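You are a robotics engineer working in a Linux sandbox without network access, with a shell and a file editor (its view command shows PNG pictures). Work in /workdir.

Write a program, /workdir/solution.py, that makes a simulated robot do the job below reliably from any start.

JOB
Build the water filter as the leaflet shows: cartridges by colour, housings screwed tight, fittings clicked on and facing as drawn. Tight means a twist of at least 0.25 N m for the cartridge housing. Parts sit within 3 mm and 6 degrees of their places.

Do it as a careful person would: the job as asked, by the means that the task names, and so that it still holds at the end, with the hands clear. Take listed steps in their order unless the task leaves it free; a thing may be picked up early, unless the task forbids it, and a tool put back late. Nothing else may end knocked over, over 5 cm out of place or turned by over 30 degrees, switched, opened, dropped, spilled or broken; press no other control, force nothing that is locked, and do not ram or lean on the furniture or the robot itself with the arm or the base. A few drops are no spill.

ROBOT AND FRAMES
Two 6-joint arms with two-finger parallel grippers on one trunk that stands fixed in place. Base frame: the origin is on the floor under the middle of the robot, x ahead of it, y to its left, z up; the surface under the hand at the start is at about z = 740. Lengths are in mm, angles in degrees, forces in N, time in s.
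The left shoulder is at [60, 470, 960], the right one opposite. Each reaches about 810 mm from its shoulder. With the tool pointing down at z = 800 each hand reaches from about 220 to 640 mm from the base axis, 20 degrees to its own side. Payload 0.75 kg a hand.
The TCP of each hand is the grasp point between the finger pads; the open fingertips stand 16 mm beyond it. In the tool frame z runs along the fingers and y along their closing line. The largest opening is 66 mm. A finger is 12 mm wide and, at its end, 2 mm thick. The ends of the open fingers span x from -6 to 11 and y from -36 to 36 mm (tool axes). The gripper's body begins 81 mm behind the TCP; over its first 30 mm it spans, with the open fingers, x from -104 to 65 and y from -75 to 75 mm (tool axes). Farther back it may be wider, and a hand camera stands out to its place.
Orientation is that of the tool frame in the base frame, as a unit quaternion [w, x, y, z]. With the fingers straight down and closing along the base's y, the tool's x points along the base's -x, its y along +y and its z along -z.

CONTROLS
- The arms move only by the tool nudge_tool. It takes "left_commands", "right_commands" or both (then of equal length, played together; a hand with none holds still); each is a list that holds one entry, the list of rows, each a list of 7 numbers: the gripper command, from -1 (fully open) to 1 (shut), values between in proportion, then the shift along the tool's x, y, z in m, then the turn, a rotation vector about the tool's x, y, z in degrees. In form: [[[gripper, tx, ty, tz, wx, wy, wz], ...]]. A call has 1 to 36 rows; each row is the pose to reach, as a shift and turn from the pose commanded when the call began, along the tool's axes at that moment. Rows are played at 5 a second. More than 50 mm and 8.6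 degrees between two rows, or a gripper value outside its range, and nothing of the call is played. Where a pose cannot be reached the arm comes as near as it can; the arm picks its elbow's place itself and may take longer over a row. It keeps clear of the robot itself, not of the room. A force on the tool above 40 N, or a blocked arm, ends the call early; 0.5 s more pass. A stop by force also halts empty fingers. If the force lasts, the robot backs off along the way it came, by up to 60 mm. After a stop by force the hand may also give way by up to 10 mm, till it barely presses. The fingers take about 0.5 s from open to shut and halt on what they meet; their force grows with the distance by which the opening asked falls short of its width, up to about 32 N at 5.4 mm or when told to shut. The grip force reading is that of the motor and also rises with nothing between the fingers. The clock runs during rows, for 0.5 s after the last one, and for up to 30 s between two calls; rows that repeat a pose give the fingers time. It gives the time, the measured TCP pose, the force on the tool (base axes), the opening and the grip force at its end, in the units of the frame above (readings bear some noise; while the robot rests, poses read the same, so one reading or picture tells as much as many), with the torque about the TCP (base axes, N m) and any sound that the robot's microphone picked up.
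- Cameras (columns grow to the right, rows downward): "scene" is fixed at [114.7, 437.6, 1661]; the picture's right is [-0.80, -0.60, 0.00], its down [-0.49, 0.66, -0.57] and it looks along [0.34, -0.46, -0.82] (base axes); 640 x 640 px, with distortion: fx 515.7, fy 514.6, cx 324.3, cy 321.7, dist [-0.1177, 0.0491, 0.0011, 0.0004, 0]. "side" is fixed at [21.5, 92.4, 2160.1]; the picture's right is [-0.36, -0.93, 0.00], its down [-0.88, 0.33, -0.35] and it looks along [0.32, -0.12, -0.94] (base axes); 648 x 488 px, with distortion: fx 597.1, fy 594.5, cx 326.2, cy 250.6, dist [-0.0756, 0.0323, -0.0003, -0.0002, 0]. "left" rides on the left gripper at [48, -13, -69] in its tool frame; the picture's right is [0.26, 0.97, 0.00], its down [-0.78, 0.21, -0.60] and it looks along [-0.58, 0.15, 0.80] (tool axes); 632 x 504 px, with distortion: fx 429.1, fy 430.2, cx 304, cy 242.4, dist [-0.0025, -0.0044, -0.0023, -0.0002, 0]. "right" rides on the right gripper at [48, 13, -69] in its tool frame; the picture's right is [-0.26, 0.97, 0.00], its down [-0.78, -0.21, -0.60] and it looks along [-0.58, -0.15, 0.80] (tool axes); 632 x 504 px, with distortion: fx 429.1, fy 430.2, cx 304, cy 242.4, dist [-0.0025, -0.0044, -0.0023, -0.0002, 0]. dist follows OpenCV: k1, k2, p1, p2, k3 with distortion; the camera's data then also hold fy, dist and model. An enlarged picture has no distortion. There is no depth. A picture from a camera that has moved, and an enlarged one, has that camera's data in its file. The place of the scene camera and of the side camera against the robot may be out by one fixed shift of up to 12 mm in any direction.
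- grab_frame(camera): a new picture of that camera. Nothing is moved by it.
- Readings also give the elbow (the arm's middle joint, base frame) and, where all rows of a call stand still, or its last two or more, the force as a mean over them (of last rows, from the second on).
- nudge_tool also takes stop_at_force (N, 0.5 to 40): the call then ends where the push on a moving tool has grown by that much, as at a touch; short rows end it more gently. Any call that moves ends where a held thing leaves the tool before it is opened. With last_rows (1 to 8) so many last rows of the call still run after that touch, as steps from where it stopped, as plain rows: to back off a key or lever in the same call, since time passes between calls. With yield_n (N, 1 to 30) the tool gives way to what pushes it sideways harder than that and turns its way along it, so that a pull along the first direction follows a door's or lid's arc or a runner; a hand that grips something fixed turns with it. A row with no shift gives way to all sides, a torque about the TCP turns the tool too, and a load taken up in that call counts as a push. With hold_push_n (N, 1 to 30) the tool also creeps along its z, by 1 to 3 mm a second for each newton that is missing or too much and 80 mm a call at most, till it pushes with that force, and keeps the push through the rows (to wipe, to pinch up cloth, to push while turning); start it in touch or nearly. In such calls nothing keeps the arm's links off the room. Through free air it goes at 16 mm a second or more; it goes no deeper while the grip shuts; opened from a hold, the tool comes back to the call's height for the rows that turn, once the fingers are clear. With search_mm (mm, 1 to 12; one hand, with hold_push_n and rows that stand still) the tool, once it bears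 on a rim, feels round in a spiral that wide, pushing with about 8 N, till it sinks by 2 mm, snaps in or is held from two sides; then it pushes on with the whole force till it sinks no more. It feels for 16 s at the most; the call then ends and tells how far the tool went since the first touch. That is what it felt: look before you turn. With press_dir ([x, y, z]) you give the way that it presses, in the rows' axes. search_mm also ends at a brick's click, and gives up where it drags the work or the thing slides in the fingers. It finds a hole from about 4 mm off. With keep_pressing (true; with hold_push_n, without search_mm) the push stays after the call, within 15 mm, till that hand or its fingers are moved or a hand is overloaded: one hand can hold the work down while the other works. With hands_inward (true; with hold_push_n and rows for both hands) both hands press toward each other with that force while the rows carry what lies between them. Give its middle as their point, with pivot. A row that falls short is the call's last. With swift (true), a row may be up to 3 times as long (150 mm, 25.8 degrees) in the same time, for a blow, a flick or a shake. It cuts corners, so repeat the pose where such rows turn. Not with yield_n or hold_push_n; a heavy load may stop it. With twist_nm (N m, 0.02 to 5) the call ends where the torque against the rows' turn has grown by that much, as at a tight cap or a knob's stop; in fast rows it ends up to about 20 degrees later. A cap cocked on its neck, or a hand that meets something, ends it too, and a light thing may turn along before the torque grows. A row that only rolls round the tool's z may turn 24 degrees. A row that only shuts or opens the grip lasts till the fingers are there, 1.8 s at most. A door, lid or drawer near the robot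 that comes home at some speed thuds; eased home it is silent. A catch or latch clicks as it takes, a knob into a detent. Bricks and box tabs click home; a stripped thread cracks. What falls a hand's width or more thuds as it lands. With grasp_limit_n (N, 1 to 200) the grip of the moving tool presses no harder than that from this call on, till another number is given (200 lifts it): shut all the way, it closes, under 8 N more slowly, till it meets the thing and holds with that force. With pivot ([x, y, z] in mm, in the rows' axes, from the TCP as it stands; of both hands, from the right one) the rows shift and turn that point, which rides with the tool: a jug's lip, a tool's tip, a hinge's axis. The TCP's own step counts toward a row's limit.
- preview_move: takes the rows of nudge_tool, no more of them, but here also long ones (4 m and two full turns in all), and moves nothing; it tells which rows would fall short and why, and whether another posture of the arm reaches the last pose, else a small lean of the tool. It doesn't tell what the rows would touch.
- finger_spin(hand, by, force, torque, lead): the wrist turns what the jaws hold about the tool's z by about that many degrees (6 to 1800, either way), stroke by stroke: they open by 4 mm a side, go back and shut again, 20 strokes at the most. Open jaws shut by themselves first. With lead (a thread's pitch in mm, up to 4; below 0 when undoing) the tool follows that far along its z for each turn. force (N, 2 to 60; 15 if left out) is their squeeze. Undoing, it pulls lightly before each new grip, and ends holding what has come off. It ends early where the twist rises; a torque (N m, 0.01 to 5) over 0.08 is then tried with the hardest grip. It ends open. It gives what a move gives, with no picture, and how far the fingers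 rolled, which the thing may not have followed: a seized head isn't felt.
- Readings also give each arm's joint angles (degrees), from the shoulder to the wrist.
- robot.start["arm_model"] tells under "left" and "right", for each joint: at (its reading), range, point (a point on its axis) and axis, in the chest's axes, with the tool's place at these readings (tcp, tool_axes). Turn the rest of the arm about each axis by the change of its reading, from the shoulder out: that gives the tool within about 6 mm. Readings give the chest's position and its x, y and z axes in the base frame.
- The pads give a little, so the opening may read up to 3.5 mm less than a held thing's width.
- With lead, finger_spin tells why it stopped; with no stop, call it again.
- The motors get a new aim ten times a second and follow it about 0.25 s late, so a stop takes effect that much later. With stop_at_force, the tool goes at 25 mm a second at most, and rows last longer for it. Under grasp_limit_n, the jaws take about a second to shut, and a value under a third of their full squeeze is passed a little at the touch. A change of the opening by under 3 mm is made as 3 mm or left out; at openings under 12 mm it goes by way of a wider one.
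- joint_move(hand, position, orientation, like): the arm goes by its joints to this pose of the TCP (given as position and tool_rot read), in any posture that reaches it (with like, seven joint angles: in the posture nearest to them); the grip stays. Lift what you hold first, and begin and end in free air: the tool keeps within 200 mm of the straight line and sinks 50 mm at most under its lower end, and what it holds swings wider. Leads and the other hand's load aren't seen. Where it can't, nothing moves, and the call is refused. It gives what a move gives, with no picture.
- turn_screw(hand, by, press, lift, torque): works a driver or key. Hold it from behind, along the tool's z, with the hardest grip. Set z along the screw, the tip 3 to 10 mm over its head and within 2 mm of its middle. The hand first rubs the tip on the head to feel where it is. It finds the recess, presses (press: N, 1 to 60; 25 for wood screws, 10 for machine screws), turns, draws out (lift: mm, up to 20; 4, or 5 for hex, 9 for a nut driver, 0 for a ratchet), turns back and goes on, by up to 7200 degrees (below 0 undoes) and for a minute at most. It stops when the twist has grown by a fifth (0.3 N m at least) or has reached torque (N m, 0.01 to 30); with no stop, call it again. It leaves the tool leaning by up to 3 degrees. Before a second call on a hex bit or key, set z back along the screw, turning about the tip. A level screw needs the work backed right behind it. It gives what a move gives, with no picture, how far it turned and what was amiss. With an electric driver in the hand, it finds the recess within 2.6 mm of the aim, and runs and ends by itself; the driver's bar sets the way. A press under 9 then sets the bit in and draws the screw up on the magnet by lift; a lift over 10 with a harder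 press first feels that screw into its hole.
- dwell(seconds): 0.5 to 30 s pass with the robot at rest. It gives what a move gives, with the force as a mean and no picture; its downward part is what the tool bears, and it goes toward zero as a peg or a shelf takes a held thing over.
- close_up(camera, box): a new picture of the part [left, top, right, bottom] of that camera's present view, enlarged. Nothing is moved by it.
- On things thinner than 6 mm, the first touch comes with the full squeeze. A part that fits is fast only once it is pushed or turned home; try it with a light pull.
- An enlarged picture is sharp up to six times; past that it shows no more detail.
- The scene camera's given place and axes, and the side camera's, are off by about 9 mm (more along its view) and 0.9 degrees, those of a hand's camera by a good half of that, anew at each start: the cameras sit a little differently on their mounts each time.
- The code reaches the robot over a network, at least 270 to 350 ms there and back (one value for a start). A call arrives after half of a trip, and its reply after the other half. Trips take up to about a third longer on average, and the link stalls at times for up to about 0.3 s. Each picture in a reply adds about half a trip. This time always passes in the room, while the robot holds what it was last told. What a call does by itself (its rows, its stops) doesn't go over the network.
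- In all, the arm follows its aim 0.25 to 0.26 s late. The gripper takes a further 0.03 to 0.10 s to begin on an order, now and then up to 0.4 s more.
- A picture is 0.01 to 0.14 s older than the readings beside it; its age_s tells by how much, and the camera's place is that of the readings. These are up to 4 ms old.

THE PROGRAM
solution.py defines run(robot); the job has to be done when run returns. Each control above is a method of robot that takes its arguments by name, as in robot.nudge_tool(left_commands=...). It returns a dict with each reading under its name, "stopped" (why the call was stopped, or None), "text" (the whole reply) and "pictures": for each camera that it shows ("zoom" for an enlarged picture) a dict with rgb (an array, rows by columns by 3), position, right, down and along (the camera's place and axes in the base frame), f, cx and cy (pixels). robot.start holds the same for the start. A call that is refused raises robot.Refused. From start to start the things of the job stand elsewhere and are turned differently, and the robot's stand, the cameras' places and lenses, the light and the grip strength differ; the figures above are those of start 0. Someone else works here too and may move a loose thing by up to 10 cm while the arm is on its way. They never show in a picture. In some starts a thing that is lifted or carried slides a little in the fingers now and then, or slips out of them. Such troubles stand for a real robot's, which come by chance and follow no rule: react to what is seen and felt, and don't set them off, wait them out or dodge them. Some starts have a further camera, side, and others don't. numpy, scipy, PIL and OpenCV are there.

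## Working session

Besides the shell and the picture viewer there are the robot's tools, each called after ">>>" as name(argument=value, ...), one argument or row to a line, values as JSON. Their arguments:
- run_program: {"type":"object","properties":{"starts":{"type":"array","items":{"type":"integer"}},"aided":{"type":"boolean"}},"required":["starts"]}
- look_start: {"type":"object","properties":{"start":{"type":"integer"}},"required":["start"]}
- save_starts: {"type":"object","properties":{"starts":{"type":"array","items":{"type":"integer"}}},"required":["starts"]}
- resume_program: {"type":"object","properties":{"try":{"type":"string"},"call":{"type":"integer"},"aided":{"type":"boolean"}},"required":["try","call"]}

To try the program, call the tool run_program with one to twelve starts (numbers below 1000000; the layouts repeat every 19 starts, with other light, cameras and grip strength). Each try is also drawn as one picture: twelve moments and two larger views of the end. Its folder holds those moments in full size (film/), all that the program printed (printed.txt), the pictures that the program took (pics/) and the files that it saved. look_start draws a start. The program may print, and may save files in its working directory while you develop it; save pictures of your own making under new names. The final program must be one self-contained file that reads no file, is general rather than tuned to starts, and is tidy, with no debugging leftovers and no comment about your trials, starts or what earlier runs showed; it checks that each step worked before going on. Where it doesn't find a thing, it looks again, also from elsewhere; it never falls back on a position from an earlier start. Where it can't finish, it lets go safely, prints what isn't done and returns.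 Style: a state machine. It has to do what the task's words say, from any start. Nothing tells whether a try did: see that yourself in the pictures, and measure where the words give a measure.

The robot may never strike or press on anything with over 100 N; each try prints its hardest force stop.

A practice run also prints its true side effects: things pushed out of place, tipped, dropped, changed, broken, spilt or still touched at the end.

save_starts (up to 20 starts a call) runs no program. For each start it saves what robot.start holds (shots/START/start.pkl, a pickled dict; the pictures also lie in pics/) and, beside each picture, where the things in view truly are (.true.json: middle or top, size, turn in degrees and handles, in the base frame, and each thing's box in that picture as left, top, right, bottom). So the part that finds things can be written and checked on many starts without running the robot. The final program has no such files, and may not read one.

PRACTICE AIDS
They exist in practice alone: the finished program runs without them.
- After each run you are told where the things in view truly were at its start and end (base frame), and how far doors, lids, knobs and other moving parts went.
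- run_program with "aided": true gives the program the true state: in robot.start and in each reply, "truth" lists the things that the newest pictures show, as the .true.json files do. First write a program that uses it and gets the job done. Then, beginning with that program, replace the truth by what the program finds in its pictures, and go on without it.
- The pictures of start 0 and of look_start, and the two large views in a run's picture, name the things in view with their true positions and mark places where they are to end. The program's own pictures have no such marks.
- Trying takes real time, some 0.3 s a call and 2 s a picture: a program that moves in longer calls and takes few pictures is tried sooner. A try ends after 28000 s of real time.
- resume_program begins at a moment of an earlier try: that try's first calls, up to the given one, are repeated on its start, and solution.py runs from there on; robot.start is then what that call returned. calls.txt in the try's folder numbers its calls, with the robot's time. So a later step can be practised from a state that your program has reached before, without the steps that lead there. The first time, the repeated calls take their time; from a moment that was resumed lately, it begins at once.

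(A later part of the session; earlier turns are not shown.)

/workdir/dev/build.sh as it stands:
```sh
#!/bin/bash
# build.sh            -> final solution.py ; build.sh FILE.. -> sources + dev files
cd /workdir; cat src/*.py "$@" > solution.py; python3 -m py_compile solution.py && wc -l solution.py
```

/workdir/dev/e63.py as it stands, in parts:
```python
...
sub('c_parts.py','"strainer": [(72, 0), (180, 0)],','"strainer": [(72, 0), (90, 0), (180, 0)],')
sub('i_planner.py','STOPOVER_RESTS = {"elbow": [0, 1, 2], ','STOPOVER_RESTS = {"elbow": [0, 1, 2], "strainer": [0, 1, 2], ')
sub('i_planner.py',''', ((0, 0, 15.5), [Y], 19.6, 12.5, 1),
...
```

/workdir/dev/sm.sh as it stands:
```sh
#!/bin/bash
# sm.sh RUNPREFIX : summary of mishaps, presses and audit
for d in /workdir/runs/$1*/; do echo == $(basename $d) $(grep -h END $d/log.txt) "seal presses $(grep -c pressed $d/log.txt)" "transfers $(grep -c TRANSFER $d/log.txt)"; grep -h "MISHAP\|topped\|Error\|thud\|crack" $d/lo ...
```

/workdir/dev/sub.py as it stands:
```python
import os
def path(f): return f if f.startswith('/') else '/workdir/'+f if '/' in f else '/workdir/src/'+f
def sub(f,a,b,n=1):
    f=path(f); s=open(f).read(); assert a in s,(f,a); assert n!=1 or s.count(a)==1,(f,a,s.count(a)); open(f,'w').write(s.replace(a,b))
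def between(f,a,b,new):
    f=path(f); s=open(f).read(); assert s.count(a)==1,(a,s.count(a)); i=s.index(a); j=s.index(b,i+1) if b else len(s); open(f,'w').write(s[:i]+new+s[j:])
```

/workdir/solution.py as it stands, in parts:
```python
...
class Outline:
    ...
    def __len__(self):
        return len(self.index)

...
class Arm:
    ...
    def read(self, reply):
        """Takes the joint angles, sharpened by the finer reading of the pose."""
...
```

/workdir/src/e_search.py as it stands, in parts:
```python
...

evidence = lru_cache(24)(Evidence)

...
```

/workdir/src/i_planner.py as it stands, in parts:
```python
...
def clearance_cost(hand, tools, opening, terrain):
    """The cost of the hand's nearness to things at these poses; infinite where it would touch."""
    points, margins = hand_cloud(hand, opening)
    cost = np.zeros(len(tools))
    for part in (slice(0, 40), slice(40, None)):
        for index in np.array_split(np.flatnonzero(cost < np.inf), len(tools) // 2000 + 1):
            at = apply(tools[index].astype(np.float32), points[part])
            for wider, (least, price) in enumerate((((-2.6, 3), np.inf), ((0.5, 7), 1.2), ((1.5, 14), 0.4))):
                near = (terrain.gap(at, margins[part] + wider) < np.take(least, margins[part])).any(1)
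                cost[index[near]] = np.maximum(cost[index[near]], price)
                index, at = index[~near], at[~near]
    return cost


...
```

>>> run_program(
  starts=[89,90,91,92,93,94,95,96,97,98,99],
)

```text
start 89: the program ran to its end; ended at 2819 s after 1070 calls; force stops 0; side effects: none; picture: runs/054_start89/film.png
truly, at the start (base frame, mm): water filter base middle [509.0, 66.0, 770.0], turned -81.0 degrees; housing seal middle [503.0, 486.0, 766.0], turned -86.0 degrees; sediment cartridge middle [335.0, 238.0, 782.0], turned 15.0 degrees; cartridge plug middle [307.0, 290.0, 750.0], turned 77.0 degrees; housing seal middle [508.0, 418.0, 766.0], turned -86.0 degrees; carbon cartridge middle [295.0, 139.0, 782.0], turned 33.0 degrees; cartridge plug middle [700.0, 322.0, 750.0], turned 70.0 degrees; housing seal middle [512.0, 350.0, 766.0], turned -86.0 degrees; resin cartridge middle [352.0, 443.0, 782.0], turned 73.0 degrees; cartridge plug middle [376.0, 144.0, 750.0], turned 152.0 degrees; inlet strainer middle [659.0, 113.0, 751.0], turned -63.0 degrees; chrome collar middle [535.0, -277.0, 744.0], turned -91.0 degrees; chrome collar middle [280.0, -102.0, 744.0], turned -129.0 degrees; cartridge housing middle [581.0, -179.0, 768.0], turned 3.0 degrees; cartridge housing middle [581.0, -389.0, 768.0], turned 81.0 degrees; cartridge housing middle [453.0, -228.0, 796.0], turned -95.0 degrees
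truly, at the end (base frame, mm): water filter base middle [508.0, 67.0, 770.0], turned -82.0 degrees; housing seal middle [496.0, 149.0, 772.0], turned -51.0 degrees; sediment cartridge middle [496.0, 149.0, 827.0], turned 13.0 degrees; cartridge plug middle [520.0, -16.0, 870.0], turned -72.0 degrees; housing seal middle [521.0, -16.0, 772.0], turned 99.0 degrees; carbon cartridge middle [508.0, 66.0, 827.0], turned 103.0 degrees; cartridge plug middle [496.0, 150.0, 870.0], turned 9.0 degrees; housing seal middle [508.0, 67.0, 772.0], turned -29.0 degrees; resin cartridge middle [520.0, -16.0, 827.0], turned -147.0 degrees; cartridge plug middle [508.0, 66.0, 870.0], turned 102.0 degrees; inlet strainer middle [515.0, 222.0, 783.0], turned -94.0 degrees; chrome collar middle [501.0, -88.0, 774.0], turned 139.0 degrees; chrome collar middle [560.0, -79.0, 774.0], turned 40.0 degrees; cartridge housing middle [496.0, 150.0, 831.0], turned 68.0 degrees; cartridge housing middle [508.0, 67.0, 831.0], turned -180.0 degrees; cartridge housing middle [520.0, -17.0, 831.0], turned 25.0 degrees
The water filter is built.
seated 19 of 19 calls 1070

start 90: the program ran to its end; ended at 2338 s after 994 calls; force stops 0; side effects: none; picture: runs/054_start90/film.png
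truly, at the start (base frame, mm): water filter base middle [490.0, 50.0, 770.0], turned -90.0 degrees; housing seal middle [562.0, 443.0, 766.0], turned -80.0 degrees; sediment cartridge middle [359.0, 231.0, 782.0], turned 21.0 degrees; cartridge plug middle [368.0, 396.0, 750.0], turned 105.0 degrees; housing seal middle [573.0, 376.0, 766.0], turned -80.0 degrees; carbon cartridge middle [321.0, 73.0, 782.0], turned 115.0 degrees; cartridge plug middle [696.0, 451.0, 750.0], turned 18.0 degrees; housing seal middle [585.0, 309.0, 766.0], turned -80.0 degrees; resin cartridge middle [407.0, 292.0, 782.0], turned -163.0 degrees; cartridge plug middle [646.0, 187.0, 750.0], turned 130.0 degrees; inlet strainer middle [307.0, 388.0, 751.0], turned 83.0 degrees; chrome collar middle [314.0, -197.0, 744.0], turned 113.0 degrees; chrome collar middle [595.0, -384.0, 744.0], turned 170.0 degrees; cartridge housing middle [613.0, -151.0, 768.0], turned -23.0 degrees; cartridge housing middle [612.0, -251.0, 768.0], turned -170.0 degrees; cartridge housing middle [420.0, -195.0, 796.0], turned -88.0 degrees
truly, at the end (base frame, mm): water filter base middle [490.0, 50.0, 770.0], turned -90.0 degrees; housing seal middle [489.0, 134.0, 772.0], turned -170.0 degrees; sediment cartridge middle [490.0, 134.0, 827.0], turned -9.0 degrees; cartridge plug middle [491.0, -33.0, 870.0], turned 133.0 degrees; housing seal middle [490.0, -34.0, 772.0], turned -68.0 degrees; carbon cartridge middle [489.0, 50.0, 827.0], turned -37.0 degrees; cartridge plug middle [490.0, 50.0, 870.0], turned -4.0 degrees; housing seal middle [490.0, 50.0, 772.0], turned 13.0 degrees; resin cartridge middle [490.0, -34.0, 827.0], turned 116.0 degrees; cartridge plug middle [490.0, 134.0, 870.0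], turned -152.0 degrees; inlet strainer middle [519.0, 202.0, 783.0], turned -57.0 degrees; chrome collar middle [520.0, -102.0, 774.0], turned -149.0 degrees; chrome collar middle [460.0, -102.0, 774.0], turned 129.0 degrees; cartridge housing middle [489.0, 134.0, 831.0], turned 98.0 degrees; cartridge housing middle [490.0, 50.0, 831.0], turned 175.0 degrees; cartridge housing middle [490.0, -34.0, 831.0], turned -147.0 degrees
The water filter is built.
seated 19 of 19 calls 994

start 91: the program ran to its end; ended at 2848 s after 1057 calls; force stops 0; side effects: none; picture: runs/054_start91/film.png
truly, at the start (base frame, mm): water filter base middle [560.0, -156.0, 770.0], turned -92.0 degrees; housing seal middle [553.0, 269.0, 766.0], turned -74.0 degrees; sediment cartridge middle [315.0, 54.0, 782.0], turned -129.0 degrees; cartridge plug middle [421.0, -83.0, 750.0], turned -29.0 degrees; housing seal middle [572.0, 203.0, 766.0], turned -74.0 degrees; carbon cartridge middle [355.0, -70.0, 782.0], turned -73.0 degrees; cartridge plug middle [456.0, 46.0, 750.0], turned 101.0 degrees; housing seal middle [590.0, 138.0, 766.0], turned -74.0 degrees; resin cartridge middle [392.0, 105.0, 782.0], turned 63.0 degrees; cartridge plug middle [704.0, 130.0, 750.0], turned -174.0 degrees; inlet strainer middle [444.0, -31.0, 751.0], turned 11.0 degrees; chrome collar middle [686.0, -251.0, 744.0], turned 81.0 degrees; chrome collar middle [318.0, -356.0, 744.0], turned -52.0 degrees; cartridge housing middle [595.0, -394.0, 796.0], turned -89.0 degrees; cartridge housing middle [672.0, -521.0, 768.0], turned 57.0 degrees; cartridge housing middle [511.0, -394.0, 796.0], turned -95.0 degrees
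truly, at the end (base frame, mm): water filter base middle [558.0, -157.0, 770.0], turned -91.0 degrees; housing seal middle [559.0, -74.0, 772.0], turned -71.0 degrees; sediment cartridge middle [560.0, -73.0, 827.0], turned -100.0 degrees; cartridge plug middle [560.0, -73.0, 870.0], turned 60.0 degrees; housing seal middle [557.0, -157.0, 772.0], turned 139.0 degrees; carbon cartridge middle [557.0, -157.0, 827.0], turned 55.0 degrees; housing seal middle [555.0, -241.0, 772.0], turned -166.0 degrees; resin cartridge middle [556.0, -241.0, 827.0], turned 81.0 degrees; cartridge plug middle [556.0, -241.0, 870.0], turned 124.0 degrees; inlet strainer middle [591.0, -5.0, 783.0], turned 88.0 degrees; chrome collar middle [524.0, -308.0, 774.0], turned 129.0 degrees; chrome collar middle [584.0, -310.0, 774.0], turned -53.0 degrees; cartridge housing middle [558.0, -157.0, 831.0], turned -8.0 degrees; cartridge housing middle [556.0, -241.0, 831.0], turned -67.0 degrees; cartridge housing middle [560.0, -73.0, 831.0], turned -98.0 degrees; inlet elbow middle [592.0, 2.0, 792.0], turned -91.0 degrees
The water filter is built.
seated 19 of 19 calls 1057

start 92: the program did not end by itself; ended at 324 s after 124 calls; force stops 0; side effects: none; picture: runs/054_start92/film.png
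truly, at the start (base frame, mm): water filter base middle [490.0, -100.0, 770.0], turned -90.0 degrees; housing seal middle [536.0, 280.0, 766.0], turned -91.0 degrees; sediment cartridge middle [366.0, 156.0, 782.0], turned 92.0 degrees; cartridge plug middle [307.0, 238.0, 750.0], turned -126.0 degrees; housing seal middle [535.0, 212.0, 766.0], turned -91.0 degrees; carbon cartridge middle [376.0, -46.0, 782.0], turned -149.0 degrees; cartridge plug middle [408.0, 410.0, 750.0], turned 52.0 degrees; housing seal middle [533.0, 144.0, 766.0], turned -91.0 degrees; resin cartridge middle [396.0, 61.0, 782.0], turned -102.0 degrees; cartridge plug middle [613.0, 15.0, 750.0], turned -75.0 degrees; inlet strainer middle [439.0, 356.0, 751.0], turned 100.0 degrees; chrome collar middle [628.0, -187.0, 744.0], turned 171.0 degrees; chrome collar middle [352.0, -189.0, 744.0], turned -145.0 degrees; cartridge housing middle [566.0, -333.0, 768.0], turned -118.0 degrees; cartridge housing middle [588.0, -565.0, 768.0], turned -52.0 degrees; cartridge housing middle [362.0, -273.0, 796.0], turned -107.0 degrees
truly, at the end (base frame, mm): water filter base middle [490.0, -100.0, 770.0], turned -90.0 degrees; housing seal middle [490.0, -100.0, 772.0], turned -24.0 degrees; sediment cartridge middle [366.0, 156.0, 782.0], turned 92.0 degrees; cartridge plug middle [307.0, 238.0, 750.0], turned -126.0 degrees; housing seal middle [490.0, -16.0, 772.0], turned -58.0 degrees; carbon cartridge middle [376.0, -46.0, 782.0], turned -149.0 degrees; cartridge plug middle [408.0, 410.0, 750.0], turned 52.0 degrees; housing seal middle [533.0, 144.0, 766.0], turned -91.0 degrees; resin cartridge middle [396.0, 61.0, 782.0], turned -102.0 degrees; cartridge plug middle [613.0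, 15.0, 750.0], turned -75.0 degrees; inlet strainer middle [439.0, 356.0, 751.0], turned 100.0 degrees; chrome collar middle [628.0, -187.0, 744.0], turned 171.0 degrees; chrome collar middle [352.0, -189.0, 744.0], turned -145.0 degrees; cartridge housing middle [566.0, -333.0, 768.0], turned -118.0 degrees; cartridge housing middle [588.0, -565.0, 768.0], turned -52.0 degrees; cartridge housing middle [362.0, -273.0, 796.0], turned -107.0 degrees

start 93: the program ran to its end; ended at 2857 s after 1089 calls; force stops 0; side effects: none; picture: runs/054_start93/film.png
truly, at the start (base frame, mm): water filter base middle [540.0, -50.0, 770.0], turned -90.0 degrees; housing seal middle [565.0, 378.0, 766.0], turned -70.0 degrees; sediment cartridge middle [421.0, 204.0, 782.0], turned 172.0 degrees; cartridge plug middle [675.0, 82.0, 750.0], turned -1.0 degrees; housing seal middle [588.0, 314.0, 766.0], turned -70.0 degrees; carbon cartridge middle [440.0, 145.0, 782.0], turned -177.0 degrees; cartridge plug middle [297.0, 148.0, 750.0], turned -57.0 degrees; housing seal middle [610.0, 250.0, 766.0], turned -70.0 degrees; resin cartridge middle [368.0, 334.0, 782.0], turned -133.0 degrees; cartridge plug middle [629.0, 77.0, 750.0], turned -73.0 degrees; inlet strainer middle [451.0, -132.0, 751.0], turned 61.0 degrees; chrome collar middle [442.0, -489.0, 744.0], turned 5.0 degrees; chrome collar middle [435.0, 47.0, 744.0], turned -104.0 degrees; cartridge housing middle [664.0, -285.0, 768.0], turned -108.0 degrees; cartridge housing middle [651.0, -439.0, 768.0], turned 129.0 degrees; cartridge housing middle [531.0, -315.0, 796.0], turned -88.0 degrees
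truly, at the end (base frame, mm): water filter base middle [538.0, -49.0, 770.0], turned -90.0 degrees; housing seal middle [538.0, -133.0, 772.0], turned -122.0 degrees; sediment cartridge middle [538.0, 35.0, 827.0], turned 115.0 degrees; cartridge plug middle [539.0, -133.0, 870.0], turned 21.0 degrees; housing seal middle [537.0, -49.0, 772.0], turned -71.0 degrees; carbon cartridge middle [537.0, -49.0, 827.0], turned -146.0 degrees; cartridge plug middle [538.0, 34.0, 870.0], turned -4.0 degrees; housing seal middle [538.0, 35.0, 772.0], turned -73.0 degrees; resin cartridge middle [539.0, -133.0, 827.0], turned -142.0 degrees; cartridge plug middle [538.0, -49.0, 870.0], turned -92.0 degrees; inlet strainer middle [566.0, 103.0, 783.0], turned 35.0 degrees; chrome collar middle [569.0, -201.0, 774.0], turned 36.0 degrees; chrome collar middle [509.0, -202.0, 774.0], turned -53.0 degrees; cartridge housing middle [538.0, -133.0, 831.0], turned -136.0 degrees; cartridge housing middle [538.0, -49.0, 831.0], turned 164.0 degrees; cartridge housing middle [537.0, 35.0, 831.0], turned -155.0 degrees
The water filter is built.
seated 19 of 19 calls 1089

start 94: the program ran to its end; ended at 2301 s after 987 calls; force stops 0; side effects: none; picture: runs/054_start94/film.png
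truly, at the start (base frame, mm): water filter base middle [481.0, 4.0, 770.0], turned -84.0 degrees; housing seal middle [529.0, 389.0, 766.0], turned -90.0 degrees; sediment cartridge middle [293.0, 110.0, 782.0], turned 53.0 degrees; cartridge plug middle [373.0, 48.0, 750.0], turned -120.0 degrees; housing seal middle [529.0, 321.0, 766.0], turned -90.0 degrees; carbon cartridge middle [361.0, 224.0, 782.0], turned -124.0 degrees; cartridge plug middle [299.0, 207.0, 750.0], turned -179.0 degrees; housing seal middle [529.0, 253.0, 766.0], turned -90.0 degrees; resin cartridge middle [379.0, 294.0, 782.0], turned 167.0 degrees; cartridge plug middle [612.0, 282.0, 750.0], turned -63.0 degrees; inlet strainer middle [599.0, 357.0, 748.0], turned -54.0 degrees; chrome collar middle [356.0, -451.0, 744.0], turned 141.0 degrees; chrome collar middle [428.0, -232.0, 744.0], turned 70.0 degrees; cartridge housing middle [624.0, -247.0, 768.0], turned 97.0 degrees; cartridge housing middle [621.0, -435.0, 768.0], turned -159.0 degrees; cartridge housing middle [538.0, -260.0, 796.0], turned -113.0 degrees
truly, at the end (base frame, mm): water filter base middle [482.0, 5.0, 770.0], turned -85.0 degrees; housing seal middle [490.0, -78.0, 772.0], turned 131.0 degrees; sediment cartridge middle [474.0, 88.0, 827.0], turned 139.0 degrees; housing seal middle [474.0, 89.0, 772.0], turned 116.0 degrees; carbon cartridge middle [482.0, 5.0, 827.0], turned 82.0 degrees; cartridge plug middle [482.0, 5.0, 870.0], turned 36.0 degrees; housing seal middle [481.0, 5.0, 772.0], turned 124.0 degrees; resin cartridge middle [490.0, -79.0, 827.0], turned -107.0 degrees; cartridge plug middle [474.0, 89.0, 870.0], turned -86.0 degrees; inlet strainer middle [498.0, 159.0, 783.0], turned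 -128.0 degrees; chrome collar middle [466.0, -149.0, 774.0], turned 177.0 degrees; chrome collar middle [526.0, -143.0, 774.0], turned -115.0 degrees; cartridge housing middle [474.0, 89.0, 831.0], turned -152.0 degrees; cartridge housing middle [490.0, -78.0, 831.0], turned -174.0 degrees; cartridge housing middle [482.0, 5.0, 831.0], turned -174.0 degrees; inlet elbow middle [497.0, 167.0, 792.0], turned -85.0 degrees
The water filter is built.
seated 19 of 19 calls 987

start 95: the program ran to its end; ended at 2882 s after 1050 calls; force stops 0; side effects: none; picture: runs/054_start95/film.png
truly, at the start (base frame, mm): water filter base middle [476.0, -105.0, 770.0], turned -91.0 degrees; housing seal middle [561.0, 290.0, 766.0], turned -90.0 degrees; sediment cartridge middle [367.0, -6.0, 782.0], turned -4.0 degrees; cartridge plug middle [367.0, 388.0, 750.0], turned 34.0 degrees; housing seal middle [561.0, 222.0, 766.0], turned -90.0 degrees; carbon cartridge middle [280.0, -57.0, 782.0], turned 133.0 degrees; cartridge plug middle [602.0, -50.0, 750.0], turned 104.0 degrees; housing seal middle [560.0, 154.0, 766.0], turned -90.0 degrees; resin cartridge middle [385.0, 201.0, 782.0], turned 116.0 degrees; cartridge plug middle [602.0, 26.0, 750.0], turned 173.0 degrees; inlet strainer middle [632.0, 155.0, 748.0], turned 127.0 degrees; chrome collar middle [351.0, -156.0, 744.0], turned 79.0 degrees; chrome collar middle [752.0, -374.0, 744.0], turned -45.0 degrees; cartridge housing middle [559.0, -374.0, 796.0], turned -98.0 degrees; cartridge housing middle [573.0, -541.0, 768.0], turned -63.0 degrees; cartridge housing middle [444.0, -333.0, 768.0], turned 60.0 degrees
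truly, at the end (base frame, mm): water filter base middle [467.0, -106.0, 770.0], turned -89.0 degrees; housing seal middle [465.0, -22.0, 772.0], turned 164.0 degrees; sediment cartridge middle [465.0, -22.0, 827.0], turned 47.0 degrees; housing seal middle [466.0, -107.0, 772.0], turned -66.0 degrees; carbon cartridge middle [467.0, -106.0, 827.0], turned -174.0 degrees; cartridge plug middle [468.0, -190.0, 870.0], turned 115.0 degrees; housing seal middle [468.0, -190.0, 772.0], turned 151.0 degrees; resin cartridge middle [468.0, -191.0, 827.0], turned 167.0 degrees; cartridge plug middle [467.0, -106.0, 870.0], turned -173.0 degrees; inlet strainer middle [494.0, 47.0, 783.0], turned 58.0 degrees; chrome collar middle [500.0, -258.0, 774.0], turned -161.0 degrees; chrome collar middle [440.0, -259.0, 774.0], turned 66.0 degrees; cartridge housing middle [465.0, -22.0, 831.0], turned -62.0 degrees; cartridge housing middle [468.0, -190.0, 831.0], turned -78.0 degrees; cartridge housing middle [467.0, -106.0, 831.0], turned -170.0 degrees; inlet elbow middle [494.0, 54.0, 792.0], turned -89.0 degrees
Setback: the strainer is not where it was.
Setback: stopped in row 6 (right hand): the held thing left the tool; the commanded pose is now the measured one.
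The water filter is built.
seated 19 of 19 calls 1050

start 96: the program ran to its end; ended at 2433 s after 1036 calls; force stops 0; side effects: none; picture: runs/054_start96/film.png
truly, at the start (base frame, mm): water filter base middle [475.0, -112.0, 770.0], turned -86.0 degrees; housing seal middle [562.0, 333.0, 766.0], turned -103.0 degrees; sediment cartridge middle [334.0, 100.0, 782.0], turned 41.0 degrees; cartridge plug middle [616.0, 71.0, 750.0], turned 173.0 degrees; housing seal middle [547.0, 267.0, 766.0], turned -103.0 degrees; carbon cartridge middle [278.0, 32.0, 782.0], turned -9.0 degrees; cartridge plug middle [395.0, 271.0, 750.0], turned 67.0 degrees; housing seal middle [531.0, 201.0, 766.0], turned -103.0 degrees; resin cartridge middle [367.0, 174.0, 782.0], turned -112.0 degrees; cartridge plug middle [351.0, -23.0, 750.0], turned -143.0 degrees; inlet strainer middle [307.0, 203.0, 751.0], turned -156.0 degrees; chrome collar middle [320.0, -436.0, 744.0], turned 66.0 degrees; chrome collar middle [290.0, -268.0, 744.0], turned -60.0 degrees; cartridge housing middle [603.0, -371.0, 768.0], turned -92.0 degrees; cartridge housing middle [655.0, -497.0, 768.0], turned -160.0 degrees; cartridge housing middle [502.0, -347.0, 796.0], turned -96.0 degrees
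truly, at the end (base frame, mm): water filter base middle [471.0, -114.0, 770.0], turned -87.0 degrees; housing seal middle [476.0, -198.0, 772.0], turned -101.0 degrees; sediment cartridge middle [466.0, -30.0, 827.0], turned -25.0 degrees; cartridge plug middle [476.0, -198.0, 870.0], turned -84.0 degrees; housing seal middle [472.0, -114.0, 772.0], turned -63.0 degrees; carbon cartridge middle [471.0, -115.0, 827.0], turned -136.0 degrees; cartridge plug middle [471.0, -115.0, 870.0], turned 99.0 degrees; housing seal middle [467.0, -31.0, 772.0], turned -82.0 degrees; resin cartridge middle [476.0, -198.0, 827.0], turned -102.0 degrees; cartridge plug middle [466.0, -31.0, 870.0], turned -100.0 degrees; chrome collar middle [450.0, -267.0, 774.0], turned -143.0 degrees; chrome collar middle [510.0, -264.0, 774.0], turned 102.0 degrees; cartridge housing middle [476.0, -198.0, 831.0], turned -127.0 degrees; cartridge housing middle [471.0, -114.0, 831.0], turned 178.0 degrees; cartridge housing middle [467.0, -30.0, 831.0], turned -58.0 degrees; inlet elbow middle [493.0, 47.0, 792.0], turned -87.0 degrees
Setback: stopped in row 6 (left hand): the held thing left the tool; the commanded pose is now the measured one.
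The water filter is built.
seated 19 of 19 calls 1036

start 97: the program ran to its end; ended at 3059 s after 1133 calls; force stops 0; side effects: none; picture: runs/054_start97/film.png
truly, at the start (base frame, mm): water filter base middle [540.0, 0.0, 770.0], turned -90.0 degrees; housing seal middle [589.0, 420.0, 766.0], turned -70.0 degrees; sediment cartridge middle [448.0, 234.0, 782.0], turned 110.0 degrees; cartridge plug middle [350.0, 323.0, 750.0], turned 119.0 degrees; housing seal middle [612.0, 356.0, 766.0], turned -70.0 degrees; carbon cartridge middle [336.0, 159.0, 782.0], turned 112.0 degrees; cartridge plug middle [420.0, 436.0, 750.0], turned 4.0 degrees; housing seal middle [635.0, 292.0, 766.0], turned -70.0 degrees; resin cartridge middle [330.0, 401.0, 782.0], turned 150.0 degrees; cartridge plug middle [387.0, 104.0, 750.0], turned 102.0 degrees; inlet strainer middle [415.0, 306.0, 751.0], turned -17.0 degrees; chrome collar middle [323.0, -59.0, 744.0], turned -80.0 degrees; chrome collar middle [415.0, -89.0, 744.0], turned 157.0 degrees; cartridge housing middle [603.0, -257.0, 768.0], turned 78.0 degrees; cartridge housing middle [653.0, -423.0, 768.0], turned -179.0 degrees; cartridge housing middle [501.0, -232.0, 768.0], turned -11.0 degrees
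truly, at the end (base frame, mm): water filter base middle [539.0, -1.0, 770.0], turned -90.0 degrees; housing seal middle [539.0, -85.0, 772.0], turned -72.0 degrees; sediment cartridge middle [540.0, 83.0, 827.0], turned 49.0 degrees; cartridge plug middle [540.0, -1.0, 870.0], turned -140.0 degrees; housing seal middle [539.0, -1.0, 772.0], turned -59.0 degrees; carbon cartridge middle [539.0, -1.0, 827.0], turned -66.0 degrees; cartridge plug middle [540.0, 83.0, 870.0], turned -127.0 degrees; housing seal middle [540.0, 83.0, 772.0], turned -72.0 degrees; resin cartridge middle [539.0, -85.0, 827.0], turned -84.0 degrees; cartridge plug middle [539.0, -85.0, 870.0], turned 34.0 degrees; inlet strainer middle [570.0, 151.0, 783.0], turned 123.0 degrees; chrome collar middle [508.0, -153.0, 774.0], turned 61.0 degrees; chrome collar middle [567.0, -154.0, 774.0], turned 138.0 degrees; cartridge housing middle [540.0, 83.0, 831.0], turned 93.0 degrees; cartridge housing middle [539.0, -1.0, 831.0], turned 173.0 degrees; cartridge housing middle [538.0, -85.0, 831.0], turned -137.0 degrees
Setback: the carbon has slid in the fingers.
Setback: the cap is not where it was.
The water filter is built.
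seated 19 of 19 calls 1133

start 98: the program ran to its end; ended at 2757 s after 1016 calls; force stops 0; side effects: none; picture: runs/054_start98/film.png
truly, at the start (base frame, mm): water filter base middle [540.0, 50.0, 770.0], turned -90.0 degrees; housing seal middle [564.0, 426.0, 766.0], turned -92.0 degrees; sediment cartridge middle [386.0, 279.0, 782.0], turned -96.0 degrees; cartridge plug middle [633.0, 529.0, 750.0], turned 112.0 degrees; housing seal middle [562.0, 358.0, 766.0], turned -92.0 degrees; carbon cartridge middle [380.0, 121.0, 782.0], turned -83.0 degrees; cartridge plug middle [323.0, 395.0, 750.0], turned 0.0 degrees; housing seal middle [560.0, 290.0, 766.0], turned -92.0 degrees; resin cartridge middle [423.0, 350.0, 782.0], turned -30.0 degrees; cartridge plug middle [437.0, 188.0, 750.0], turned 31.0 degrees; inlet strainer middle [417.0, 451.0, 751.0], turned -6.0 degrees; chrome collar middle [315.0, -30.0, 744.0], turned 29.0 degrees; chrome collar middle [346.0, -254.0, 744.0], turned 80.0 degrees; cartridge housing middle [671.0, -147.0, 768.0], turned -76.0 degrees; cartridge housing middle [675.0, -308.0, 768.0], turned 157.0 degrees; cartridge housing middle [520.0, -209.0, 768.0], turned -35.0 degrees
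truly, at the end (base frame, mm): water filter base middle [537.0, 49.0, 770.0], turned -91.0 degrees; housing seal middle [538.0, 133.0, 772.0], turned 28.0 degrees; sediment cartridge middle [538.0, 133.0, 827.0], turned 164.0 degrees; cartridge plug middle [538.0, 133.0, 870.0], turned 37.0 degrees; housing seal middle [538.0, 49.0, 772.0], turned 167.0 degrees; carbon cartridge middle [537.0, 49.0, 827.0], turned 166.0 degrees; housing seal middle [536.0, -35.0, 772.0], turned -68.0 degrees; resin cartridge middle [536.0, -35.0, 827.0], turned 139.0 degrees; cartridge plug middle [536.0, -35.0, 870.0], turned 40.0 degrees; chrome collar middle [565.0, -103.0, 774.0], turned -33.0 degrees; chrome collar middle [506.0, -103.0, 774.0], turned -109.0 degrees; cartridge housing middle [538.0, 133.0, 831.0], turned -79.0 degrees; cartridge housing middle [536.0, -35.0, 831.0], turned -168.0 degrees; cartridge housing middle [537.0, 49.0, 831.0], turned -179.0 degrees; inlet elbow middle [569.0, 209.0, 792.0], turned -91.0 degrees; pressure gauge middle [509.0, 201.0, 803.0], turned -91.0 degrees
The water filter is built.
seated 19 of 19 calls 1016

start 99: the program ran to its end; ended at 2811 s after 1029 calls; force stops 0; side effects: none; picture: runs/054_start99/film.png
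truly, at the start (base frame, mm): water filter base middle [490.0, -200.0, 770.0], turned -90.0 degrees; housing seal middle [521.0, 242.0, 766.0], turned -90.0 degrees; sediment cartridge middle [298.0, 69.0, 782.0], turned 114.0 degrees; cartridge plug middle [601.0, 107.0, 750.0], turned -84.0 degrees; housing seal middle [521.0, 174.0, 766.0], turned -90.0 degrees; carbon cartridge middle [315.0, -26.0, 782.0], turned -178.0 degrees; cartridge plug middle [371.0, 221.0, 750.0], turned 22.0 degrees; housing seal middle [521.0, 106.0, 766.0], turned -90.0 degrees; resin cartridge middle [369.0, 92.0, 782.0], turned -80.0 degrees; cartridge plug middle [346.0, 145.0, 750.0], turned 102.0 degrees; inlet strainer middle [637.0, 21.0, 751.0], turned 43.0 degrees; chrome collar middle [433.0, -644.0, 744.0], turned -147.0 degrees; chrome collar middle [588.0, -279.0, 744.0], turned 170.0 degrees; cartridge housing middle [648.0, -446.0, 768.0], turned 76.0 degrees; cartridge housing middle [668.0, -546.0, 768.0], turned -152.0 degrees; cartridge housing middle [463.0, -435.0, 796.0], turned -71.0 degrees
truly, at the end (base frame, mm): water filter base middle [485.0, -201.0, 770.0], turned -90.0 degrees; housing seal middle [485.0, -202.0, 772.0], turned -45.0 degrees; sediment cartridge middle [486.0, -117.0, 827.0], turned 84.0 degrees; cartridge plug middle [485.0, -285.0, 870.0], turned -4.0 degrees; housing seal middle [486.0, -117.0, 772.0], turned -78.0 degrees; carbon cartridge middle [486.0, -201.0, 827.0], turned -167.0 degrees; cartridge plug middle [486.0, -201.0, 870.0], turned 141.0 degrees; housing seal middle [485.0, -285.0, 772.0], turned -51.0 degrees; resin cartridge middle [484.0, -285.0, 827.0], turned -100.0 degrees; cartridge plug middle [485.0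, -117.0, 870.0], turned 81.0 degrees; inlet strainer middle [516.0, -49.0, 783.0], turned 14.0 degrees; chrome collar middle [515.0, -353.0, 774.0], turned -76.0 degrees; chrome collar middle [455.0, -353.0, 774.0], turned 180.0 degrees; cartridge housing middle [485.0, -201.0, 831.0], turned -176.0 degrees; cartridge housing middle [485.0, -285.0, 831.0], turned -137.0 degrees; cartridge housing middle [485.0, -117.0, 831.0], turned -57.0 degrees
The water filter is built.
seated 19 of 19 calls 1029
```

```bash
cd /workdir; tail -5 runs/054_start92/log.txt | cut -c1-150; cat runs/054_start92/printed.txt | tail; tail -3 runs/054_start92/calls.txt | cut -c1-200; ls -la --time-style=full-iso runs/054_start92 | tail -5; dmesg 2>/dev/null | tail -5; cat /sys/fs/cgroup/memory.events /sys/fs/cgroup/memory.peak /sys/fs/cgroup/memory.max 2>/dev/null; free -m; df -h /workdir | tail -1; dev/sm.sh 054 | grep -v topped | cut -c1-170
```

```text
 119   306   jaws 14 -> 14.4 [ 0.1  0.5 -1.3]
 121   309   host base q0.94 s0.32 n1 [-0.   0.1  0.5 -0.   0.1  0. ]
 121   309   check seal True q1.00 s0.34 [ 0.1 -0.4  0.1  0.1  0.1 -0. ]
 121   309 TRANSFER seal left from [529. 147. 767.] tilt 0 at 2 lean 0 w 6 -> table [340.  16. 743.] tilt 0 lean 0 cost 6.9
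 122   312   jaws 14 -> 14.4 [-0.   0.   0.6]
122 312.2 s nudge_tool
123 320.5 s nudge_tool
124 324.3 s nudge_tool
-rw-r--r--   1 agent agent   43085 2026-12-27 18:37:23.820309945 +0000 p0117look_seal.jpg
-rw-r--r--   1 agent agent   39550 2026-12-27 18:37:27.474576187 +0000 p0121chk_seal.jpg
drwxr-xr-x   2 agent agent    4096 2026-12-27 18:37:27.366560673 +0000 pics
-rw-r--r--   1 agent agent       0 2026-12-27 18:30:55.989871313 +0000 printed.txt
-rw-r--r--   1 agent agent  144173 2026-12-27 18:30:55.695351199 +0000 solution.py
               total        used        free      shared  buff/cache   available
Mem:            3984         394        3564          13         286        3590
Swap:              0           0           0
/dev/vda        252G   15G   67G  18% /
== 054_start89 1070 2819 END seated 19 mishaps 0 seal presses 2 transfers 24
cap q0.74 d0.6 z-0.6 yaw 0. | faucet q0.70 d0.7 z-1.1 yaw 0.1 | gauge q0.81 d0.6 z-0.3 yaw 0.8 | elbow q0.88 d0.1 z-0.9 yaw -0.3 | 
== 054_start90 994 2338 END seated 19 mishaps 0 seal presses 1 transfers 25
cap q0.79 d3.1 z-1.1 yaw -0. | faucet q0.77 d3.3 z-1.3 yaw -0.4 | gauge q0.84 d0.1 z-0.4 yaw -0.5 | elbow q0.84 d0.6 z-0.3 yaw -0.6 | 
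== 054_start91 1057 2847 END seated 19 mishaps 0 seal presses 3 transfers 27
cap q0.87 d0.3 z-0.5 yaw -0. | faucet q0.77 d0.4 z-0.6 yaw -0.8 | gauge q0.81 d0.4 z0.2 yaw -0.6 | elbow q0.86 d0.9 z0.5 yaw 1. | 
== 054_start92 seal presses 1 transfers 3

== 054_start93 1089 2857 END seated 19 mishaps 0 seal presses 2 transfers 27
cap q0.82 d0.7 z-0.7 yaw -0. | faucet q0.73 d0.4 z-0.5 yaw 0.5 | gauge q0.82 d0.7 z0.3 yaw -0.3 | elbow q0.88 d0.8 z0.2 yaw -0.3 | 
== 054_start94 987 2301 END seated 19 mishaps 0 seal presses 1 transfers 25
cap q0.76 d0.5 z-0. yaw -0. | faucet q0.71 d0.6 z0.3 yaw -0.4 | gauge q0.85 d0.6 z0.1 yaw -0.1 | elbow q0.88 d1.1 z0.6 yaw -0.2 | 
== 054_start95 1050 2881 END seated 19 mishaps 2 seal presses 1 transfers 29
 640 1587 MISHAP pick the strainer is not where it was
cap q0.83 d1.0 z0.2 yaw -0. | faucet q0.77 d1.3 z0.6 yaw -0.6 | gauge q0.80 d0.8 z0.4 yaw -0.7 | elbow q0.87 d1.3 z-0.4 yaw 0.9 | 
== 054_start96 1036 2433 END seated 19 mishaps 1 seal presses 2 transfers 29
cap q0.90 d0.6 z-0.1 yaw -0. | faucet q0.75 d0.3 z-0.4 yaw -0.1 | gauge q0.75 d0.5 z-0.9 yaw -0.4 | elbow q0.90 d1.0 z-0.9 yaw -0.6 | 
== 054_start97 1133 3058 END seated 19 mishaps 2 seal presses 1 transfers 27
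 146 350 MISHAP pick the carbon has slid in the fingers
 189 474 MISHAP pick the cap is not where it was
cap q0.74 d1.2 z-2.1 yaw -0. | faucet q0.75 d1.0 z-1.6 yaw 1.3 | gauge q0.83 d0.6 z-0.7 yaw -0.2 | elbow q0.89 d0.7 z-0.6 yaw -0.3 | 
== 054_start98 1016 2756 END seated 19 mishaps 0 seal presses 0 transfers 26
cap q0.80 d0.3 z-0.3 yaw -0. | faucet q0.73 d0.3 z-0.5 yaw 1.7 | gauge q0.84 d1.1 z-1.2 yaw -0.7 | elbow q0.90 d1.0 z-1.3 yaw -1. | 
== 054_start99 1029 2810 END seated 19 mishaps 0 seal presses 2 transfers 29
cap q0.78 d0.7 z-0.4 yaw -0. | faucet q0.75 d0.9 z-0.4 yaw 0.4 | gauge q0.75 d0.5 z-0.6 yaw -0. | elbow q0.91 d1.0 z-1.2 yaw -0.3 | 
```

```bash
cd /workdir/dev; python3 - <<'E'
from sub import sub
sub('e_search.py','lru_cache(24)(Evidence)','lru_cache(12)(Evidence)')
sub('i_planner.py','len(tools) // 2000 + 1','len(tools) // 600 + 1')
E
cat > unused.py <<'E'
import ast,re,collections
s=open('/workdir/solution.py').read(); t=ast.parse(s); words=collections.Counter(re.findall(r'[A-Za-z_]\w*',re.sub(r'""".*?"""','',s,flags=re.S)))
defs=set()
for n in ast.walk(t):
    if isinstance(n,(ast.FunctionDef,ast.ClassDef)): defs.add(n.name); defs|={a.arg for a in n.args.args} if isinstance(n,ast.FunctionDef) else set()
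    if isinstance(n,ast.Name) and isinstance(n.ctx,ast.Store): defs.add(n.id)
    if isinstance(n,ast.Attribute) and isinstance(n.ctx,ast.Store): defs.add(n.attr)
    if isinstance(n,(ast.Import,ast.ImportFrom)): defs|={(a.asname or a.name) for a in n.names}
print('once:',sorted(d for d in defs if words[d]<2))
loads={n.attr for n in ast.walk(t) if isinstance(n,ast.Attribute) and isinstance(n.ctx,ast.Load)}
print('attr never read:',{n.attr for n in ast.walk(t) if isinstance(n,ast.Attribute) and isinstance(n.ctx,ast.Store)}-loads)
for f in ast.walk(t):
    if isinstance(f,ast.FunctionDef):
        st={n.id for n in ast.walk(f) if isinstance(n,ast.Name) and isinstance(n.ctx,ast.Store)}|{a.arg for a in f.args.args}
        ld={n.id for n in ast.walk(f) if isinstance(n,ast.Name) and isinstance(n.ctx,ast.Load)}
        if st-ld-{'_','self'}: print(f.name,st-ld-{'_','self'})
print('long lines',[(i+1,len(l)) for i,l in enumerate(s.split('\n')) if len(l)>125].__len__(), max(map(len,s.split('\n'))))
E
./build.sh; python3 unused.py; sed -i 's/^tracemalloc.start()/t0=time.time()/; s/^def top():/def top():\n    print(round(time.time()-t0)); return/' t48.py; python3 t48.py; cat ../src/a_geometry.py
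```

```text
2590 solution.py
once: ['__len__', 'on_level']
attr never read: set()
candidates {'score'}
long lines 8 132
32 views 133 MB peak; 133 MB now; traced [0, 0]
36
find 341 MB peak; 329 MB now; traced [0, 0]
del 341 MB peak; 329 MB now; traced [0, 0]
36
ok 25 seal>7 plug>7 stroke10 elbo>15 elbo>6 gaug>7 fauc>10
dry 406 MB peak; 280 MB now; traced [0, 0]
103
"""Builds the water filter of the leaflet with two arms.

Lengths are in mm and angles in degrees. A pose is a 4 x 4 matrix.
"""
import re
from contextlib import suppress
from functools import lru_cache
from itertools import product

import cv2
import numpy as np
from scipy.optimize import least_squares
from scipy.spatial import ConvexHull
from scipy.spatial.transform import Rotation

TABLE = 740.0
X, Y, Z = np.eye(3)
HANDS = ("left", "right")


# ---------------------------------------------------------------- geometry

def norm(v):
    return np.linalg.norm(v, axis=-1)


def unit(v):
    v = np.asarray(v, float)
    return v / (norm(v)[..., None] + 1e-12)


def dot(a, b):
    return (a * b).sum(-1)


def angle(a, b):
    return np.degrees(np.arccos(np.clip(dot(unit(a), unit(b)), -1, 1)))


def wrap(degrees):
    return (degrees + 180) % 360 - 180


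def rot(vector):
    """Rotation matrix of a rotation vector."""
    return Rotation.from_rotvec(np.radians(vector)).as_matrix()


def rot_vector(R):
    return np.degrees(Rotation.from_matrix(R[..., :3, :3]).as_rotvec())


def about(axis, degrees):
    """Rotation matrices about axis 0, 1 or 2."""
    a = np.radians(degrees)
    i, j = (axis + 1) % 3, (axis + 2) % 3
    R = np.zeros(np.shape(a) + (3, 3))
    R[..., axis, axis] = 1
    R[..., i, i] = R[..., j, j] = np.cos(a)
    R[..., j, i] = np.sin(a)
    R[..., i, j] = -np.sin(a)
    return R


def round_z(*headings):
    """Level directions."""
    return about(2, np.array(headings or range(0, 180, 15)))[..., 0]


def round_y(*slopes):
    return about(1, np.array(slopes, float))[..., 0]


def pose(p=(0, 0, 0), R=np.eye(3)):
    T = np.zeros(np.broadcast_shapes(np.shape(p)[:-1], np.shape(R)[:-2]) + (4, 4))
    T[..., :3, :3], T[..., :3, 3], T[..., 3, 3] = R, p, 1
    return T


def inverse(T):
    R = np.swapaxes(T[..., :3, :3], -1, -2)
    return pose(-(R @ T[..., :3, 3:])[..., 0], R)


def apply(T, points):
    points = np.asarray(points, float)
    if points.ndim == 1:
        return T[..., :3, :3] @ points + T[..., :3, 3]
    return points @ np.swapaxes(T[..., :3, :3], -1, -2) + T[..., None, :3, 3]


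def shifted(T, shift):
    return pose(shift) @ T


def moved(T, step, centre):
    """T shifted by step[:3] and turned by step[3:] about a point, in world axes."""
    R = rot(step[3:])
    return pose(centre + step[:3] - R @ centre, R) @ T


def difference(A, B, point=(0, 0, 0)):
    """The shift of a body point and the turn that lead from pose A to pose B."""
    turn = B[..., :3, :3] @ np.swapaxes(A[..., :3, :3], -1, -2)
    return np.concatenate([apply(B, point) - apply(A, point), rot_vector(turn)], -1)


def align(a, b):
    """The smallest rotation that takes direction a to direction b."""
    axis = np.cross(a, b)
    if norm(axis) < 1e-9:
        axis = np.cross(a, [0.3, 0.5, 0.8])
    return rot(unit(axis) * angle(a, b))


def levelled(T, height):
    """Pose T stood upright at a height."""
    return pose(np.r_[T[:2, 3], height], align(T[:3, 2], Z) @ T[:3, :3])


def heading(v):
    return np.degrees(np.arctan2(v[..., 1], v[..., 0]))


# ---------------------------------------------------------------- kinematics

SHOULDER = {"left": np.array([60.0, 470, 960]), "right": np.array([60.0, -470, 960])}
MIRROR = {"left": np.array([-1, 1, 1, -1, 1, -1]), "right": np.ones(6)}
UPPER_ARM, FOREARM, HAND_LENGTH = np.hypot(300, 60), 300.0, 199.8
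ELBOW_SET = np.degrees(np.arctan2(60, 300))
FLANGE = about(1, 90.0)
JOINT_RANGE = np.array([[-115, 115], [-80, 69.8], [30, 152], [-160, 160], [6, 123], [-171, 171]])
JOINT_LIMITS = JOINT_RANGE + np.outer([3, 0, 3.5, 3, 2.5, 3], [-1, 1])


def chain(hand, q):
    """Tool pose, elbow, wrist and the six joint axes for joint angles q."""
    q = np.asarray(q, float) * MIRROR[hand]
    waist = about(2, q[..., 0])
    elbow = SHOULDER[hand] + (waist @ about(1, q[..., 1] + ELBOW_SET))[..., 2] * UPPER_ARM
    forearm = waist @ about(1, q[..., 1] + q[..., 2] - 90)
    wrist = elbow + forearm[..., 0] * FOREARM
    rolled = forearm @ about(0, q[..., 3])
    R = rolled @ about(1, q[..., 4]) @ about(0, q[..., 5]) @ FLANGE
    axes = np.stack([waist[..., 2], waist[..., 1], waist[..., 1],
                     forearm[..., 0], rolled[..., 1], R[..., 2]], -2)
    return pose(wrist + R[..., 2] * HAND_LENGTH, R), elbow, wrist, axes * MIRROR[hand][:, None]


def forward(hand, q):
    return chain(hand, q)[0]


def jacobian(hand, q):
    """Tool shift and turn for each degree of each joint."""
    T, elbow, wrist, axes = chain(hand, q)
    points = np.array([SHOULDER[hand]] * 2 + [elbow] + [wrist] * 3)
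    return np.hstack([np.radians(np.cross(axes, T[:3, 3] - points)), axes]).T


def joints_for(hand, T):
    """Elbow-up joint angles for tool poses; NaN where the arm is too short."""
    w = T[..., :3, 3] - T[..., :3, 2] * HAND_LENGTH - SHOULDER[hand]
    span, out = norm(w), norm(w[..., :2])
    cosine = (UPPER_ARM ** 2 + span ** 2 - FOREARM ** 2) / (2 * UPPER_ARM * span)
    upper = np.arctan2(out, w[..., 2]) - np.arccos(np.where(abs(cosine) <= 1, cosine, np.nan))
    pitch = np.degrees(np.arctan2(UPPER_ARM * np.cos(upper) - w[..., 2], out - UPPER_ARM * np.sin(upper)))
    lift = np.degrees(upper) - ELBOW_SET
    M = about(1, -pitch) @ about(2, -heading(w)) @ T[..., :3, :3] @ FLANGE.T
    wrist = np.degrees([np.arctan2(M[..., 1, 0], -M[..., 2, 0]), np.arccos(np.clip(M[..., 0, 0], -1, 1)),
                        np.arctan2(M[..., 0, 1], M[..., 0, 2])])
    return np.stack([heading(w), lift, pitch + 90 - lift, *wrist], -1) * MIRROR[hand]


def joint_margin(q):
    """How far the joints are from the ends of their working range."""
    margin = np.minimum(q - JOINT_RANGE[:, 0], JOINT_RANGE[:, 1] - q).min(-1)
    return np.nan_to_num(margin, nan=-99.0)
```

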